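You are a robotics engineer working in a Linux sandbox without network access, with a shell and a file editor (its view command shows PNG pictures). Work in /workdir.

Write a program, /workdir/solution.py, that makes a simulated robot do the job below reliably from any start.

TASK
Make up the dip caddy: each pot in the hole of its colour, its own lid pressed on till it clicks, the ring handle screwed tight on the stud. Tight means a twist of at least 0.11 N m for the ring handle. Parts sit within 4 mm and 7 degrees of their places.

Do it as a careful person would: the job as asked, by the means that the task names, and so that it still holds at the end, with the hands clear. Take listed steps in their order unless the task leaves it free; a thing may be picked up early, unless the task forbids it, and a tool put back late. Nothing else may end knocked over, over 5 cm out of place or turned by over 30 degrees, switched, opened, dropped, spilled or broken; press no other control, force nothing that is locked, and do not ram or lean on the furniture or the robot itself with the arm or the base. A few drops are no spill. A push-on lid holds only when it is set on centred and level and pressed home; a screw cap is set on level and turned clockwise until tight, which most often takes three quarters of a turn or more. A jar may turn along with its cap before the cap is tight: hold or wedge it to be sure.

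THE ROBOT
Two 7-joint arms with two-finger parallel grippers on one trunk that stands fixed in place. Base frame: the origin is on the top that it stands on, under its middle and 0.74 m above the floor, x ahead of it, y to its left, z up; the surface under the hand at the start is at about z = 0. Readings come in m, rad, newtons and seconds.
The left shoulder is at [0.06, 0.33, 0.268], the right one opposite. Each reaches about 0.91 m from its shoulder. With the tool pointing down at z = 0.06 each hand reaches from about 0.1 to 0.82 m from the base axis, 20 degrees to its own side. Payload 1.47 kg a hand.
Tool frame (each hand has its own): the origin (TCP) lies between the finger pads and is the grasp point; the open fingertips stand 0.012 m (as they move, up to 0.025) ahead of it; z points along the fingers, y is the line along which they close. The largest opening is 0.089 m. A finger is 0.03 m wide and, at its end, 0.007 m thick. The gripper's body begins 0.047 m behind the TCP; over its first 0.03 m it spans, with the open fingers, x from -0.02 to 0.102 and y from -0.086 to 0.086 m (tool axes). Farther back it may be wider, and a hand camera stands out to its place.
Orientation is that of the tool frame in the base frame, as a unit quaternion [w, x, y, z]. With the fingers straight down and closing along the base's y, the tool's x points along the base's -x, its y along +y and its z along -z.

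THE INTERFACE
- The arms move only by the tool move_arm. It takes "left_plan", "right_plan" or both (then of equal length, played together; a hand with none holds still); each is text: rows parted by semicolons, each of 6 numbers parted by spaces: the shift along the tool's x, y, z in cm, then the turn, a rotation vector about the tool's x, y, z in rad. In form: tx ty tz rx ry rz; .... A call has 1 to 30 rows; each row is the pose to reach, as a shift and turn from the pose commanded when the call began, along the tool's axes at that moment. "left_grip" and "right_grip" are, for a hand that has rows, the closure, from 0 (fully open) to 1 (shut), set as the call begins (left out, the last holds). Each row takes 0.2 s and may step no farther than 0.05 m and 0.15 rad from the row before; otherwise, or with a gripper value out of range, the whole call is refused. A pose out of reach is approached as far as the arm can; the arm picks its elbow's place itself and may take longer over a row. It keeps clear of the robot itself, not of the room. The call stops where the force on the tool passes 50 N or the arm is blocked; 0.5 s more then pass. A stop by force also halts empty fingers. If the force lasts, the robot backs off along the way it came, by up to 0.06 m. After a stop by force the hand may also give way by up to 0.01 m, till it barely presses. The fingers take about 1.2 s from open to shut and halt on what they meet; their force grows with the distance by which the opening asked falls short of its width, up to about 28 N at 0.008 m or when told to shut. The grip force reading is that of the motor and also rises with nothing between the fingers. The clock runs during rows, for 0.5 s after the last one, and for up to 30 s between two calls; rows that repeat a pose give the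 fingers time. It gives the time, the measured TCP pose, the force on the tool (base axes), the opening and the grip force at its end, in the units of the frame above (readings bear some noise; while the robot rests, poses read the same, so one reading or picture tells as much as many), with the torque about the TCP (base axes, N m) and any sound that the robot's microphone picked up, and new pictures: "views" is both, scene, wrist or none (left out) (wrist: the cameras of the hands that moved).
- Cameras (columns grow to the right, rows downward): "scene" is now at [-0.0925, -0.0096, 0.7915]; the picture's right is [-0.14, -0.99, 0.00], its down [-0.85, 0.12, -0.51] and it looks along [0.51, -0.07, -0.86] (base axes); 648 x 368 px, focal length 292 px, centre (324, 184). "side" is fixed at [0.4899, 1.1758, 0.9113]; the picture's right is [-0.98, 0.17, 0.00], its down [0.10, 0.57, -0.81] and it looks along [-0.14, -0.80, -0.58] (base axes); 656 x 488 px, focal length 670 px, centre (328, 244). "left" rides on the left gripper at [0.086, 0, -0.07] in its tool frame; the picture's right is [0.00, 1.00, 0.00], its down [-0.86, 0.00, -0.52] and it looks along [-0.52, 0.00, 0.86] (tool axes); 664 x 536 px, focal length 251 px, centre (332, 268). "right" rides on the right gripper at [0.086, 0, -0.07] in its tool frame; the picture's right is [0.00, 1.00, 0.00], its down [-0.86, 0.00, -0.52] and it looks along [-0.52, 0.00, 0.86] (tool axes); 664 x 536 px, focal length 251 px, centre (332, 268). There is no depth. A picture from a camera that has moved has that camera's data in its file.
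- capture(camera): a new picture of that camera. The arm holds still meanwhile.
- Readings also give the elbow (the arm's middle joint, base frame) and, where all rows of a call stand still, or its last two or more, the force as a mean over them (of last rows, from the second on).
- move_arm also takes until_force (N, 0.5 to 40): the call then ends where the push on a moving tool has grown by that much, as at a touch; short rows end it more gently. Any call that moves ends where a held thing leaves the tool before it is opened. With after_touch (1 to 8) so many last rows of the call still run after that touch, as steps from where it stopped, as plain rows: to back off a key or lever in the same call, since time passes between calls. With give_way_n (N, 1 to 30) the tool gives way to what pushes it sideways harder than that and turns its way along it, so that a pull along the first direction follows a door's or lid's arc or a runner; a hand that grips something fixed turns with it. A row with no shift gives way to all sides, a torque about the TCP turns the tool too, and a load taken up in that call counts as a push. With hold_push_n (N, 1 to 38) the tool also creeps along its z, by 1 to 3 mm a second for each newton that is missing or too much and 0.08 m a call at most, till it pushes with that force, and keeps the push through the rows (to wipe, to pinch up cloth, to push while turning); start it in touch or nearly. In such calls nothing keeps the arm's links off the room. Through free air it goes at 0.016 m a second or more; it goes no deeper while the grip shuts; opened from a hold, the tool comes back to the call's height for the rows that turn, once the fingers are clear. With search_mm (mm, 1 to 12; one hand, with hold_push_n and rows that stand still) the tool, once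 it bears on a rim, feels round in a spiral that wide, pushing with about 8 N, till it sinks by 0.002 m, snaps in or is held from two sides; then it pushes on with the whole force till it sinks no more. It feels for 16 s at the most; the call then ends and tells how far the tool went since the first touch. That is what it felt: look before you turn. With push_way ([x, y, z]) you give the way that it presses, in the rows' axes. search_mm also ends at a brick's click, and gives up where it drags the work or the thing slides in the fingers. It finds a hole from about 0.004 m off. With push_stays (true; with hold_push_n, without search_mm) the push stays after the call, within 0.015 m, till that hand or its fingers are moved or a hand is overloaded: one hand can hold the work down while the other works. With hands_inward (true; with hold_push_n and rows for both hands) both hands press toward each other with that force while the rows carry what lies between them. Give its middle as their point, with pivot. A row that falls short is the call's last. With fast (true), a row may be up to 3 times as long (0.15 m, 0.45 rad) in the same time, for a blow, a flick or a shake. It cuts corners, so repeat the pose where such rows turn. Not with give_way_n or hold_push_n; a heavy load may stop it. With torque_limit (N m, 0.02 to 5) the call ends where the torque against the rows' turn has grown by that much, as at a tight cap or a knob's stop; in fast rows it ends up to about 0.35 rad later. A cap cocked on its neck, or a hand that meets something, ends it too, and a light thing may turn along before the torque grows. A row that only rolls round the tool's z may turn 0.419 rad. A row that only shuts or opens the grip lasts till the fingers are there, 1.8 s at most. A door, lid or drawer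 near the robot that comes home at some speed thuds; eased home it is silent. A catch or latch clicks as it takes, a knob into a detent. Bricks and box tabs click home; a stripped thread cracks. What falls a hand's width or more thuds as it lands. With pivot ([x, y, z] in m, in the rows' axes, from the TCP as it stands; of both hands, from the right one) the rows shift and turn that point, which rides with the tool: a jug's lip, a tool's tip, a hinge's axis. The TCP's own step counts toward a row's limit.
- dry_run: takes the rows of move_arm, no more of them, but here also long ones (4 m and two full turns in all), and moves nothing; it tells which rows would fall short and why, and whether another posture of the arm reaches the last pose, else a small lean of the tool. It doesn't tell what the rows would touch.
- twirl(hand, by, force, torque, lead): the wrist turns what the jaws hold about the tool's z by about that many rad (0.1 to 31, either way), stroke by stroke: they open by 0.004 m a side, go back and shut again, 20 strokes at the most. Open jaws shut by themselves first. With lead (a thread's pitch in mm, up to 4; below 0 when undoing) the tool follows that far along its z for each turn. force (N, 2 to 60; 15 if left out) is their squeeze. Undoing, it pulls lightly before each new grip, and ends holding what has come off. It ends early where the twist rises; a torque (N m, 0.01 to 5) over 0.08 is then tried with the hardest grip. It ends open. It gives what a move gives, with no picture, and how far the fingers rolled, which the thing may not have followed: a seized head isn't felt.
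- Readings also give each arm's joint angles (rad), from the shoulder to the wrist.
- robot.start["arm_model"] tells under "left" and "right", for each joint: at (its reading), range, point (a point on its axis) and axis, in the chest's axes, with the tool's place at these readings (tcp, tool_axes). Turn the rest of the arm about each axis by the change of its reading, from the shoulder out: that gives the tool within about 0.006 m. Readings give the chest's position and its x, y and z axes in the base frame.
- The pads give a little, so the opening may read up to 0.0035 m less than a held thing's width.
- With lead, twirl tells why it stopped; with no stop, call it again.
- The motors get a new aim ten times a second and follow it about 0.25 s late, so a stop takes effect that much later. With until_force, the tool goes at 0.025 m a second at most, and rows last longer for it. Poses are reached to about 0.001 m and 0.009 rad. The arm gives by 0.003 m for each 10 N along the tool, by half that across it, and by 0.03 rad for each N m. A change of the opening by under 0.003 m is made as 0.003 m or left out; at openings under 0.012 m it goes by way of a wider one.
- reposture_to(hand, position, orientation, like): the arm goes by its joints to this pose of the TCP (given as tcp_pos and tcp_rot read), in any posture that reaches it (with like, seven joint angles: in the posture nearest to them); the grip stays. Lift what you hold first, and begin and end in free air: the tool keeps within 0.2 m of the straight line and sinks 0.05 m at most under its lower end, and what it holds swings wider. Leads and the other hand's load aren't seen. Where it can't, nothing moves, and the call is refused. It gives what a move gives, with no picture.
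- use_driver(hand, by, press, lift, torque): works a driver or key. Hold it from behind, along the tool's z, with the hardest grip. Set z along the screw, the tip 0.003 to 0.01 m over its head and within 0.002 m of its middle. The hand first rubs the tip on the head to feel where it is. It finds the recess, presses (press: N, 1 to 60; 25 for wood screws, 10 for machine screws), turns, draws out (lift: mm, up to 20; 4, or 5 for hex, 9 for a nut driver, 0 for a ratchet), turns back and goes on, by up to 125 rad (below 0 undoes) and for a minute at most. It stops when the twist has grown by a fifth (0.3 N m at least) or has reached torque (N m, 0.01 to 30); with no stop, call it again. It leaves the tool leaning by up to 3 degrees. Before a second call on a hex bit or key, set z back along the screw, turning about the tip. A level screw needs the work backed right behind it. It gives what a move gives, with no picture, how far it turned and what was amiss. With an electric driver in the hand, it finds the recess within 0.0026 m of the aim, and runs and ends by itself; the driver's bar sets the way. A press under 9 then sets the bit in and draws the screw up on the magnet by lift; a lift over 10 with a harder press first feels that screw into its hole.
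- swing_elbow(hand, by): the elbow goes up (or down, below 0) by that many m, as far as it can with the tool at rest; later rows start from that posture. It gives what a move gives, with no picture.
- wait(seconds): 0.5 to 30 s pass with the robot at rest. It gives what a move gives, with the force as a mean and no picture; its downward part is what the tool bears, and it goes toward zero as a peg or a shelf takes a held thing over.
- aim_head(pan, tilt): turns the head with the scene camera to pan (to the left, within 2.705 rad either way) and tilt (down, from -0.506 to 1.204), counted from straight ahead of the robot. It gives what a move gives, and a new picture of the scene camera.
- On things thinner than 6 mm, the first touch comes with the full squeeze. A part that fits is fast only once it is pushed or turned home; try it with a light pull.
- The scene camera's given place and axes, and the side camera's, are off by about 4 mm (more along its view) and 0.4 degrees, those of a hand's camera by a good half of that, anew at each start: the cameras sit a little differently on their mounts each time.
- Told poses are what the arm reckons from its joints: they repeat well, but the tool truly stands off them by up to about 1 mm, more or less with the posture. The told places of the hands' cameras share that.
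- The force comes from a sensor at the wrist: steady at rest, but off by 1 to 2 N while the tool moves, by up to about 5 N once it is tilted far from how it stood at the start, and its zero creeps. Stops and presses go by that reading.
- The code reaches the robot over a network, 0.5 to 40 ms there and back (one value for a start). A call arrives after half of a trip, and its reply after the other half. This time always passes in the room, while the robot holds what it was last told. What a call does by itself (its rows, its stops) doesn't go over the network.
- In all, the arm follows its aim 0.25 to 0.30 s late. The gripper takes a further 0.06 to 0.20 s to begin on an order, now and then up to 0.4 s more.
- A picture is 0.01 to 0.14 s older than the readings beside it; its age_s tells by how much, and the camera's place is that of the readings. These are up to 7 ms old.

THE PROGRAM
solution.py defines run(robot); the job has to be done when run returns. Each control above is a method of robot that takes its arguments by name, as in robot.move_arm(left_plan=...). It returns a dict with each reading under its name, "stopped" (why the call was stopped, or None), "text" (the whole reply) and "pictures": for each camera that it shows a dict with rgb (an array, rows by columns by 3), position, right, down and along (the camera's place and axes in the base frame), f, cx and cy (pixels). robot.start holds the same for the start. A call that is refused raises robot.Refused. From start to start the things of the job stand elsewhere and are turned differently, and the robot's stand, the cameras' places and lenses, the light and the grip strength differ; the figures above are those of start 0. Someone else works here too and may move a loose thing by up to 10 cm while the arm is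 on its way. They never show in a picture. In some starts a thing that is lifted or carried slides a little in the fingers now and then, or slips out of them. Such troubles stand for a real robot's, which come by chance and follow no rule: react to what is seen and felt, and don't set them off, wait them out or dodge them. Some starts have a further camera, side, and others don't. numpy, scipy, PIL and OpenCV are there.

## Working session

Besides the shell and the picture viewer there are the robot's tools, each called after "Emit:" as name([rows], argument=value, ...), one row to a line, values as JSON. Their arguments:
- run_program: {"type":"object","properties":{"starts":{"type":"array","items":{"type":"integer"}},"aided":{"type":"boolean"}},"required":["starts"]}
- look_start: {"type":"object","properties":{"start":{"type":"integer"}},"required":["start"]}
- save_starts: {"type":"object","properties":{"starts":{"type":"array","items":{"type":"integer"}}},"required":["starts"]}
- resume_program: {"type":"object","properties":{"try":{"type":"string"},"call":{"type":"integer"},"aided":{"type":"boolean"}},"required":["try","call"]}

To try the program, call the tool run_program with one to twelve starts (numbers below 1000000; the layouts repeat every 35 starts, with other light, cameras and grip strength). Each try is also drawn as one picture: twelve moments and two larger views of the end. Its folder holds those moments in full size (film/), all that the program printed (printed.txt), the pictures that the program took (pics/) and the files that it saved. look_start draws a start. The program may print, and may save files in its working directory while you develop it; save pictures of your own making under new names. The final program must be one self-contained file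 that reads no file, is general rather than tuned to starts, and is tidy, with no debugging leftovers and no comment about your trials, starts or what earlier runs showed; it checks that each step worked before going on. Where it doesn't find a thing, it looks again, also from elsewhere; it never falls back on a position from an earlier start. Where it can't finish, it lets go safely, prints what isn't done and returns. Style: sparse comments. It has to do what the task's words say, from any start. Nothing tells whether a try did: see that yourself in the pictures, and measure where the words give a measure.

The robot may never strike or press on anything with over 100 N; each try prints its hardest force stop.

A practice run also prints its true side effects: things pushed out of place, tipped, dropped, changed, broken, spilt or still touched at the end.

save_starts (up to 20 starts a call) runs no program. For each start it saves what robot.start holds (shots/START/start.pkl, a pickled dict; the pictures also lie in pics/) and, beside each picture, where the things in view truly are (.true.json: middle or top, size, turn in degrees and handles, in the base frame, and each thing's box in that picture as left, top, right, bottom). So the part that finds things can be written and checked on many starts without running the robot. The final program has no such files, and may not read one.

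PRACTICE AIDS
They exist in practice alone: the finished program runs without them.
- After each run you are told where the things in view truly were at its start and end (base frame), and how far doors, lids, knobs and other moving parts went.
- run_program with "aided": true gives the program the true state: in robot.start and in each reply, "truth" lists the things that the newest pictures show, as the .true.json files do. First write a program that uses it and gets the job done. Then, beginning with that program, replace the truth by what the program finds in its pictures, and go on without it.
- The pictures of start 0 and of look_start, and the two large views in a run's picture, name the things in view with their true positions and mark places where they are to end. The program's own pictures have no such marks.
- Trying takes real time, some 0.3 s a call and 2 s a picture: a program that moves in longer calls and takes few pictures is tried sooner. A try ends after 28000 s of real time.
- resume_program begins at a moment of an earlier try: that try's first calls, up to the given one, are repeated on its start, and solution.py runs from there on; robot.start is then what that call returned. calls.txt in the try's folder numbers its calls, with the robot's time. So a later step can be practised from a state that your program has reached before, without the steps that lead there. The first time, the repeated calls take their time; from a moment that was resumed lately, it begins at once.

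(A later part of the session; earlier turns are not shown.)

View /workdir/runs/011_start0/film.png

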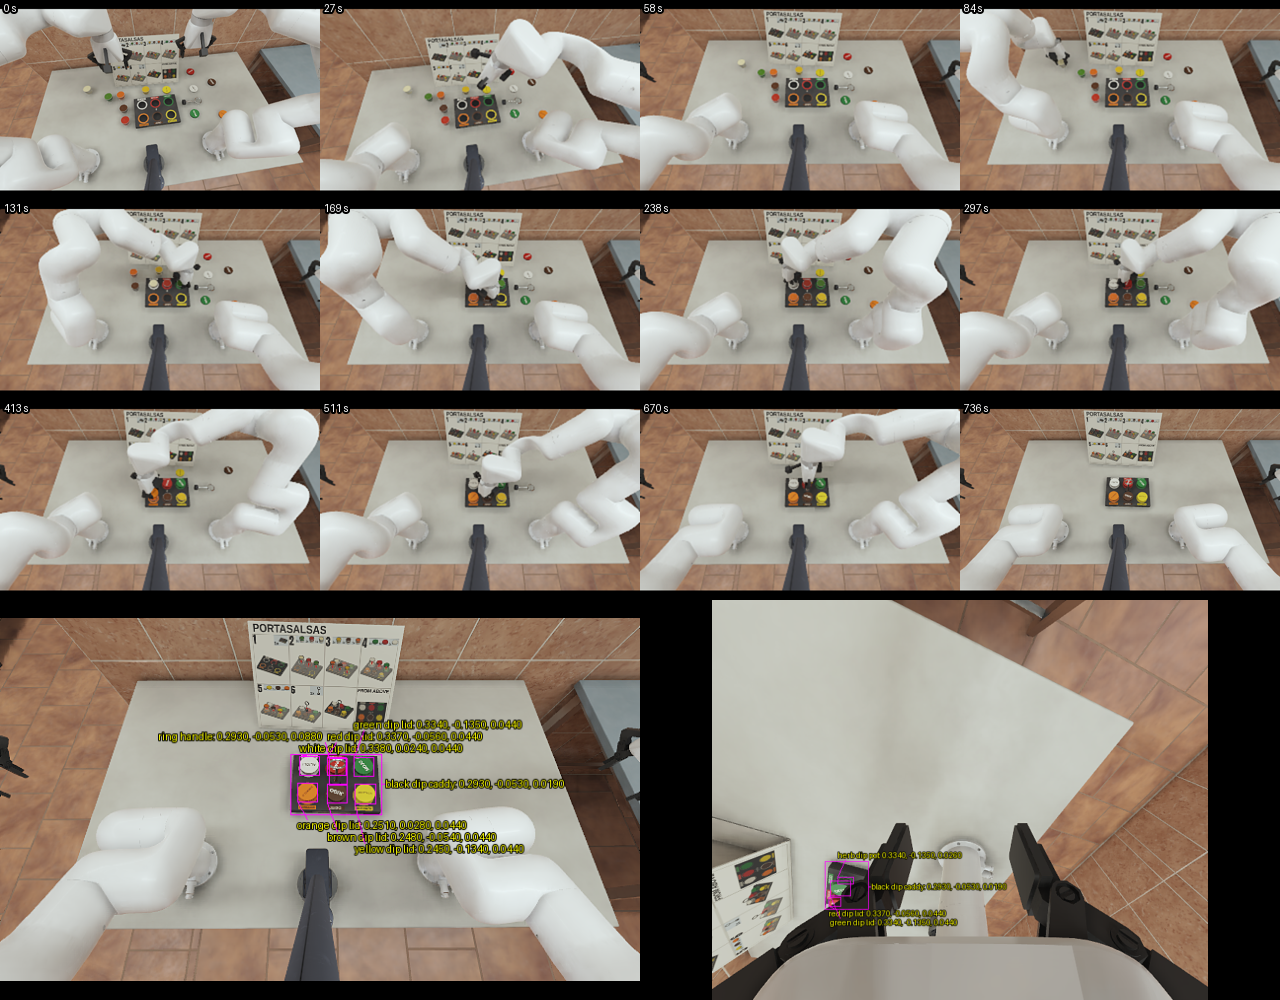

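```bash
cd /workdir && ls && ls dev dev/src runs && wc -l dev/src/*
```

```text
dev
pics
runs
shots
solution.py
start0
dev:
base0.py
build.py
cam.py
geo.py
h0.npy
lay.py
layouts.png
ld.py
m.jpg
m2.jpg
mont.py
scenes0.jpg
scenes1.jpg
scenes2.jpg
sheet.py
src

dev/src:
a_scene.py
c_motion.py
d_job.py
x_truth.py
y_debug.py

runs:
003_start0
004_start0
005_start0
006_start0
007_start0
008_start0
009_start0
010_start0
011_start0
  168 dev/src/a_scene.py
  288 dev/src/c_motion.py
  456 dev/src/d_job.py
   60 dev/src/x_truth.py
   31 dev/src/y_debug.py
 1003 total
```

```bash
cd /workdir && cat dev/src/a_scene.py && cat dev/src/c_motion.py
```

```text
"""Make up the dip caddy: pots into their holes, lids pressed on, the ring handle screwed tight."""
import itertools
from dataclasses import dataclass

import cv2
import numpy as np
from scipy import ndimage
from scipy.optimize import least_squares, linear_sum_assignment
from scipy.spatial.transform import Rotation

COLOURS = ("white", "red", "green", "orange", "brown", "yellow")

# Sizes of the parts, m.
POT_R, POT_H, DIP_R, DIP_H = 0.0245, 0.040, 0.0225, 0.037
LID_R, LID_H = 0.028, 0.010
CADDY_HALF, CADDY_TOP, HOLE_FLOOR = np.array([0.092, 0.128]), 0.0243, 0.006
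HOLES = np.array([(x, y) for x in (0.044, -0.044) for y in (0.08, 0.0, -0.08)])
HOLE_R, COLLAR_R = 0.0234, 0.0306
LID_RESTING, LID_HOME = 0.041, 0.039
STUD_R, STUD_TOP, KNOB_RESTING = 0.0045, 0.037, 0.029
KNOB_R, KNOB_H, SHAFT_R = 0.016, 0.019, 0.004
RING_R, RING_AT, HANDLE_H, HANDLE_DROOP = 0.022, 0.101, 0.126, np.radians(7)
LEAFLET_HALF, LEAFLET_H, LEAFLET_LEAN = np.array([0.097, 0.21]), 0.265, np.radians(63)

SHOULDERS = {"left": np.array([0.06, 0.33, 0.268]), "right": np.array([0.06, -0.33, 0.268])}
UP = np.array([0.0, 0.0, 1.0])


class Trouble(Exception):
    """A step did not work."""


class Moved(Trouble):
    """A thing is not where it was seen."""


def unit(angle):
    return np.stack([np.cos(angle), np.sin(angle), np.zeros_like(angle)], -1)


def wrap(angle):
    return (angle + np.pi) % (2 * np.pi) - np.pi


def turned(xy, angle):
    c, s = np.cos(angle), np.sin(angle)
    return np.asarray(xy) @ np.array([[c, s], [-s, c]])


def to_world(pose, xy, z):
    """Points given in the frame of a thing at pose (x, y, yaw)."""
    flat = turned(xy, pose[2]) + pose[:2]
    return np.concatenate([flat, np.broadcast_to(z, flat.shape[:-1])[..., None]], -1)


def to_local(pose, points):
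    return turned(np.asarray(points)[..., :2] - pose[:2], -pose[2])


def cylinder_gap(points, centre, radius, top):
    aside = np.hypot(points[..., 0] - centre[0], points[..., 1] - centre[1]) - radius
    return np.maximum(aside, points[..., 2] - top)


def box_gap(points, pose, half, top):
    aside = np.abs(to_local(pose, points)) - half
    flat = np.linalg.norm(np.maximum(aside, 0), axis=-1) + np.minimum(aside.max(-1), 0)
    return np.maximum(flat, points[..., 2] - top)


def rod_gap(points, start, end, radius):
    way = np.subtract(end, start)
    share = np.clip((points - start) @ way / (way @ way), 0, 1)
    return np.linalg.norm(points - start - share[..., None] * way, axis=-1) - radius


@dataclass(eq=False)
class Part:
    """A pot, a lid or the handle. Its foot is the middle of its underside."""
    kind: str
    colour: str = "ring"
    foot: np.ndarray = None
    yaw: float = 0.0
    lying: bool = False
    placed: bool = False
    done: bool = False

    def __str__(self):
        return f"the {self.colour} {self.kind}"

    @property
    def radius(self):
        return {"pot": POT_R, "lid": LID_R, "handle": KNOB_R}[self.kind]

    @property
    def height(self):
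        return {"pot": POT_H, "lid": LID_H, "handle": HANDLE_H}[self.kind]

    @property
    def axis(self):
        if not self.lying:
            return UP
        return unit(self.yaw) * np.cos(HANDLE_DROOP) - UP * np.sin(HANDLE_DROOP)

    def spheres(self):
        """The part as rows of x, y, z, radius."""
        if self.kind == "handle":
            along = np.array([0.01, 0.04, 0.06, RING_AT])
            return np.c_[self.foot + along[:, None] * self.axis, [0.017, 0.005, 0.005, 0.025]]
        rim = self.foot + self.radius * unit(np.linspace(0, 2 * np.pi, 12, endpoint=False))
        return np.c_[rim, np.zeros(len(rim))]

    def gap(self, points):
        if self.lying:
            return rod_gap(points, self.foot + 0.01 * self.axis, self.foot + RING_AT * self.axis, 0.025)
        radius = max(self.radius, 0.025 if self.kind == "handle" else 0)
        return cylinder_gap(points, self.foot, radius, self.foot[2] + self.height)


class Scene:
    """Where the things are, as far as they have been seen."""

    def __init__(self):
        self.pots = {colour: Part("pot", colour) for colour in COLOURS}
        self.lids = {colour: Part("lid", colour) for colour in COLOURS}
        self.handle = Part("handle", lying=True)
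        self.parts = [*self.pots.values(), *self.lids.values(), self.handle]
        self.caddy = None
        self.holes = {}
        self.leaflet = None

    def set_caddy(self, pose):
        for part in self.parts:
            if part.placed and part.foot is not None:
                part.foot = to_world(pose, to_local(self.caddy, part.foot), part.foot[2])
        self.caddy = pose

    def hole(self, colour):
        return to_world(self.caddy, self.holes[colour], HOLE_FLOOR)

    def furniture_gap(self, points):
        """Distance to the leaflet and to the wall behind it, less a margin."""
        if self.leaflet is None:
            return np.maximum(0.36 - points[..., 0], points[..., 2] - LEAFLET_H)
        ahead = to_local(self.leaflet, points)[..., 0] + LEAFLET_HALF[0]
        face = points[..., 2] * np.cos(LEAFLET_LEAN) - ahead * np.sin(LEAFLET_LEAN)
        leaflet = np.maximum(box_gap(points, self.leaflet, LEAFLET_HALF, LEAFLET_H), face) - 0.008
        return np.minimum(leaflet, self.leaflet[0] + LEAFLET_HALF[0] + 0.01 - points[..., 0])

    @staticmethod
    def robot_gap(points):
        """Distance to the arms' columns and the head's mast."""
        gaps = [cylinder_gap(points, (0.005, 0), 0.052, 0.08),
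                box_gap(points, np.array([-0.015, 0, 0]), (0.09, 0.025), 0.11),
                rod_gap(points, (0, 0, 0.1), (-0.12, 0, 0.75), 0.022)]
        for shoulder in SHOULDERS.values():
            gaps += [cylinder_gap(points, shoulder, 0.063, 0.012), cylinder_gap(points, shoulder, 0.047, 0.32),
                     box_gap(points, np.array([shoulder[0] - 0.06, shoulder[1], 0]), (0.035, 0.028), 0.06)]
        return np.min(gaps, 0)

    def gap(self, points, skip=()):
        """Distance from each point to the nearest thing other than the table."""
        gaps = [self.furniture_gap(points), self.robot_gap(points)]
        if self.caddy is not None:
            gaps += [box_gap(points, self.caddy, CADDY_HALF, CADDY_TOP),
                     cylinder_gap(points, self.caddy, STUD_R, STUD_TOP)]
        gaps += [part.gap(points) for part in self.parts if part.foot is not None and part not in skip]
        return np.min(gaps, 0)


# A state of a hand is (x, y, z, heading, pitch): the fingers close along a level line, the camera
# stands out towards the heading, and a positive pitch tips the fingers towards the heading.
PITCHES = np.radians([0, -12, 12, -24, 24, 36, 48])
HOVER = 0.06
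WRIST = 0.247


def frame(state):
    """The tool's axes as columns, for one state or for rows of them."""
    heading, pitch = np.asarray(state)[..., 3], np.asarray(state)[..., 4, None]
    ahead = unit(heading)
    return np.stack([ahead * np.cos(pitch) + UP * np.sin(pitch), unit(heading - np.pi / 2),
                     ahead * np.sin(pitch) - UP * np.cos(pitch)], -1)


def state_for(point, in_tool, heading, pitch):
    """The state that brings a point of the tool frame to a point of the base frame."""
    state = np.array([0, 0, 0, heading, pitch], float)
    state[:3] = point - frame(state) @ in_tool
    return state


def shifted(state, shift):
    return state + np.r_[shift, 0, 0]


def raised(state, height):
    return shifted(state, UP * height)


def tip_ahead(width):
    return np.interp(width, [0.01, 0.03, 0.05, 0.06, 0.075, 0.089], [0.025, 0.0245, 0.0225, 0.0207, 0.017, 0.012])


def pinch_state(point, width, heading, pitch):
    """Fingers shut to width on an upright thing, with their lowest edge as high as point."""
    slope = abs(np.sin(pitch))
    inset = min(0.015, 0.0015 / max(slope, 1e-6))
    on_tip = np.array([-np.sign(pitch) * (0.015 - inset), 0, tip_ahead(width)])
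    return state_for(point + UP * inset * slope, on_tip, heading, pitch)


def hand_spheres(width):
    """The fingers, and the rest of the hand, as rows of x, y, z, radius in the tool frame."""
    tip, half = tip_ahead(width), width / 2
    fingers = [(x, side * (half + thick), tip - back, 0) for x in np.linspace(-0.015, 0.015, 5) for side in (-1, 1)
               for back, thick in ((0, 0), (0, 0.007), (0.014, 0.013), (0.038, 0.028))]
    body = [(x, y * (half + 0.042), z, 0) for x in (-0.02, 0.02) for y in np.linspace(-1, 1, 7) for z in (-0.047, -0.077)]
    body += [(x, y, z, 0) for x in (0.05, 0.076, 0.102) for y in (-0.025, 0, 0.025) for z in (-0.047, -0.075, -0.1)]
    body += [(0, y, -0.11, 0.04) for y in (-0.025, 0.025)] + [(0, 0, z, 0.05) for z in (-0.16, -0.21, -0.26)]
    return np.array(fingers), np.array(body)


def between(start, end, step, turn=0.12):
    """States from just after start to end along a straight line."""
    count = max(np.linalg.norm(end[:3] - start[:3]) / step, np.linalg.norm(end[3:] - start[3:]) / turn, 1)
    return np.linspace(start, end, int(np.ceil(count)) + 1)[1:]


def thinned(start, path, step, turn):
    """As few states of a dense path as keep the steps within the limits and the corners in place."""
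    path = np.vstack([start, path])
    kept, last = [], 0
    for i in range(1, len(path) - 1):
        way = path[i + 1] - path[last]
        share = (i - last) / (i + 1 - last)
        bend = np.linalg.norm(np.cross(path[i, :3] - path[last, :3], way[:3])) / (np.linalg.norm(way[:3]) + 1e-9)
        if np.linalg.norm(way[:3]) > step or np.linalg.norm(way[3:]) > turn or bend * share > 0.003:
            kept.append(i)
            last = i
    return path[kept + [len(path) - 1]]


class Link:
    """The robot with its newest readings and the sounds heard."""

    def __init__(self, robot):
        self.robot = robot
        self.readings = dict(robot.start)
        self.sounds = []

    def call(self, control, **arguments):
        try:
            reply = getattr(self.robot, control)(**arguments)
        except self.robot.Refused as refusal:
            raise Trouble(f"{control} was refused: {refusal}") from refusal
        self.readings.update(reply)
        if reply.get("heard"):
            self.sounds.append(str(reply["heard"]))
        return reply


class Arm:
    def __init__(self, name, link, scene):
        self.name, self.link, self.scene = name, link, scene
        self.side = 1 if name == "left" else -1
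        self.shoulder = SHOULDERS[name]
        self.load = None
        self.load_foot = None
        self.load_pitch = 0.0
        self.load_spheres = np.zeros((0, 4))
        self.parked = False
        self.heading = self.bearing(self.position) + self.side * self.read("joint angles")[6]

    def read(self, what):
        return np.array(self.link.readings[f"{self.name}_{what}"], float)

    @property
    def position(self):
        return self.read("tcp_pos")

    @property
    def axes(self):
        return Rotation.from_quat(np.roll(self.read("tcp_rot"), -1)).as_matrix()

    @property
    def width(self):
        return float(self.read("width"))

    @property
    def state(self):
        axes = self.axes
        heading = self.heading + wrap(np.arctan2(axes[0, 1], -axes[1, 1]) - self.heading)
        return np.r_[self.position, heading, np.arctan2(axes[:, 2] @ unit(heading), -axes[2, 2])]

    def bearing(self, point):
        return np.arctan2(point[1] - self.shoulder[1], point[0] - self.shoulder[0])

    def to_polar(self, state):
        bearing = self.bearing(state)
        return np.array([np.hypot(*(state[:2] - self.shoulder[:2])), bearing, state[2], state[3] - bearing, state[4]])

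    def from_polar(self, polar):
        reach, bearing, z, twist, pitch = np.asarray(polar).T
        return np.stack([self.shoulder[0] + reach * np.cos(bearing), self.shoulder[1] + reach * np.sin(bearing),
                         z, bearing + twist, pitch], -1)

    def headings(self, point, step=15, through=0.0):
        """Headings that the wrist's range allows over a point."""
        bearing = self.bearing(point)
        twists = wrap(through - bearing) + np.radians(np.arange(-360, 361, step))
        return bearing + twists[np.abs(twists) <= np.radians(200)]

    def strain(self, state):
        """How awkward a state is for the arm; infinite where it is out of reach."""
        wrist = state[:3] - WRIST * frame(state)[:, 2] - self.shoulder
        near, far = np.hypot(*wrist[:2]), np.linalg.norm(wrist)
        if near < 0.188 or far > 0.715:
            return np.inf
        twist = abs(state[3] - self.bearing(state))
        return 0.15 * twist + 1.2 * max(twist - 2.0, 0) + 8 * max(0.24 - near, 0) + 8 * max(far - 0.58, 0)

    def clearance(self, path, width=None, skip=(), load=None):
        """The least distance between the arm and the room along a path."""
        path = np.atleast_2d(path)
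        fingers, body = hand_spheres(self.width if width is None else width)
        spheres = np.vstack([body, fingers, self.load_spheres if load is None else load])
        axes = frame(path)
        points = path[:, None, :3] + np.einsum("nij,kj->nki", axes, spheres[:, :3])
        wrist = path[:, :3] - WRIST * axes[:, :, 2]
        inward = self.shoulder + 0.15 * UP - wrist
        inward /= np.linalg.norm(inward, axis=1, keepdims=True)
        forearm = wrist[:, None] + inward[:, None] * np.array([0.076, 0.15, 0.23])[:, None]
        return min((self.scene.gap(points, skip) - spheres[:, 3]).min(),
                   (points[:, :len(body), 2] - body[:, 3]).min() - 0.005,
                   self.scene.furniture_gap(forearm).min() - 0.06, forearm[..., 2].min() - 0.07)

    def routes(self, start, goal, width=None, skip=(), load=None):
        """Paths that swing round the arm's column and keep clear of the room, the short ones first."""
        margin = min(0.01, *(self.clearance(end, width, skip, load) - 0.002 for end in (start, goal)))
        a, b = self.to_polar(start), self.to_polar(goal)
        paths = []
        for level, hub in itertools.product((0, 0.12, 0.17, 0.24, 0.31), (None, 0.3, 0.4, 0.22)):
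            if 0 < level <= min(a[2], b[2]):
                continue
            high = [np.r_[end[:2], max(end[2], level), end[3:]] for end in (a, b)]
            inner = [np.r_[hub, end[1:]] for end in high if hub]
            corners = [a, high[0], *inner, high[1], b]
            legs = [np.linspace(p, q, 2 + int(np.linalg.norm((q - p) * (1, 0.6, 1, 0.25, 0.25)) / 0.006))[1:]
                    for p, q in zip(corners, corners[1:]) if np.any(p != q)]
            paths.append(self.from_polar(np.vstack(legs or [b[None]])))
        for path in sorted(paths, key=len):
            if self.clearance(path[::-3], width, skip, load) >= margin:
                yield path

    def rows(self, path):
        axes, previous, rows = self.axes, np.zeros(3), []
        for state in path:
            turn = Rotation.from_matrix(axes.T @ frame(state)).as_rotvec()
            other = turn * (1 - 2 * np.pi / max(np.linalg.norm(turn), 1e-9))
            previous = min(turn, other, key=lambda option: np.linalg.norm(option - previous))
            rows.append(" ".join(f"{value:.4f}" for value in (*(100 * (state[:3] - self.position) @ axes), *previous)))
        return {f"{self.name}_plan": "; ".join(rows)}

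    def rehearse(self, *paths):
        """What a dry run has against these paths, played one after the other; empty if nothing."""
        rows = thinned(self.state, np.vstack(paths), 0.15, 0.6)
        if len(rows) > 30:
            rows = rows[np.linspace(0, len(rows) - 1, 30).round().astype(int)]
        try:
            text = self.link.robot.dry_run(**self.rows(rows))["text"]
        except self.link.robot.Refused as refusal:
            return str(refusal)
        return text if "fall short" in text else ""

    def plan(self, goal, then=(), start=None, after=(), **hand):
        """A path to goal from which the states of then can be reached, or None."""
        for path in itertools.islice(self.routes(self.state if start is None else start, goal, **hand), 5):
            objection = self.rehearse(*after, path, *then)
            if not objection:
                return path
            if "no clear posture" in objection:
                break
        return None

    def follow(self, path, **options):
        """Plays a path and tells why it stopped early, if it did."""
        self.parked = False
        for first in range(0, len(path), 30):
            rows = path[first:first + 30]
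            reply = self.link.call("move_arm", **self.rows(rows), **options)
            distance = np.linalg.norm(rows[:, :3] - self.position, axis=1) + 0.05 * np.abs(wrap(rows[:, 3] - self.state[3]))
            self.heading = rows[distance.argmin(), 3]
            if reply["stopped"]:
                return reply["stopped"]
        return None

    def travel(self, path):
        stopped = self.follow(thinned(self.state, path, 0.028 if self.load else 0.042, 0.125))
        error = self.state - path[-1]
        if stopped or np.linalg.norm(error[:3]) > 0.005 or np.abs(error[3:]).max() > 0.05:
            raise Trouble(f"the {self.name} hand did not get there: {stopped or 'it fell short'}")

    def slide(self, goal):
        self.travel(between(self.state, goal, 0.006, 0.03))

    def go(self, goal, **hand):
        path = self.plan(goal, **hand)
        if path is None:
            raise Trouble(f"the {self.name} hand finds no way to {goal[:3].round(3)}")
        self.travel(path)

    def lower(self, goal, force):
        """Goes over goal and down to it, gently at the end; tells whether it touched on the way."""
        over = np.r_[goal[:2], self.position[2], goal[3:]]
        slow = raised(goal, min(0.012, over[2] - goal[2]))
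        path = np.vstack([between(self.state, over, 0.005), between(over, slow, 0.005), between(slow, goal, 0.0015)])
        stopped = self.follow(path, until_force=force)
        if stopped and "as much as was asked" not in stopped:
            raise Trouble(f"the {self.name} hand was stopped: {stopped}")
        return bool(stopped)

    def nudge(self, shift):
        """A small step from the commanded pose, which keeps up a push."""
        row = " ".join(f"{value:.4f}" for value in 100 * shift @ self.axes) + " 0 0 0"
        return self.link.call("move_arm", **{f"{self.name}_plan": row})["stopped"]

    def twist(self, angle, rest=0, **options):
        """Rolls the tool clockwise about its own axis, from the commanded pose."""
        turns = list(np.linspace(0, angle, int(np.ceil(abs(angle) / 0.15)) + 1)[1:]) + [angle] * rest
        start = self.state[3]
        plan = "; ".join(f"0 0 0 0 0 {turn:.4f}" for turn in turns)
        stopped = self.link.call("move_arm", **{f"{self.name}_plan": plan}, **options)["stopped"]
        self.heading = start - angle / 2
        return stopped

    def grip(self, width):
        closure = float(np.clip(1 - width / 0.089, 0, 1))
        self.link.call("move_arm", **{f"{self.name}_plan": "0 0 0 0 0 0", f"{self.name}_grip": closure})
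        return self.width

    def take(self, part, pitch):
        """Notes that the fingers hold a part, which is upright when the tool has this pitch."""
        spheres = part.spheres()
        self.load, self.load_pitch = part, pitch
        self.load_foot = (part.foot - self.position) @ self.axes
        self.load_spheres = np.c_[(spheres[:, :3] - self.position) @ self.axes, spheres[:, 3]]
        part.foot = None

    def forget_load(self):
        self.load, self.load_spheres = None, np.zeros((0, 4))

    def park(self):
        if not self.parked:
            self.go(self.from_polar([0.3, self.side * 1.2, 0.28, 0, 0]))
            self.parked = True
```

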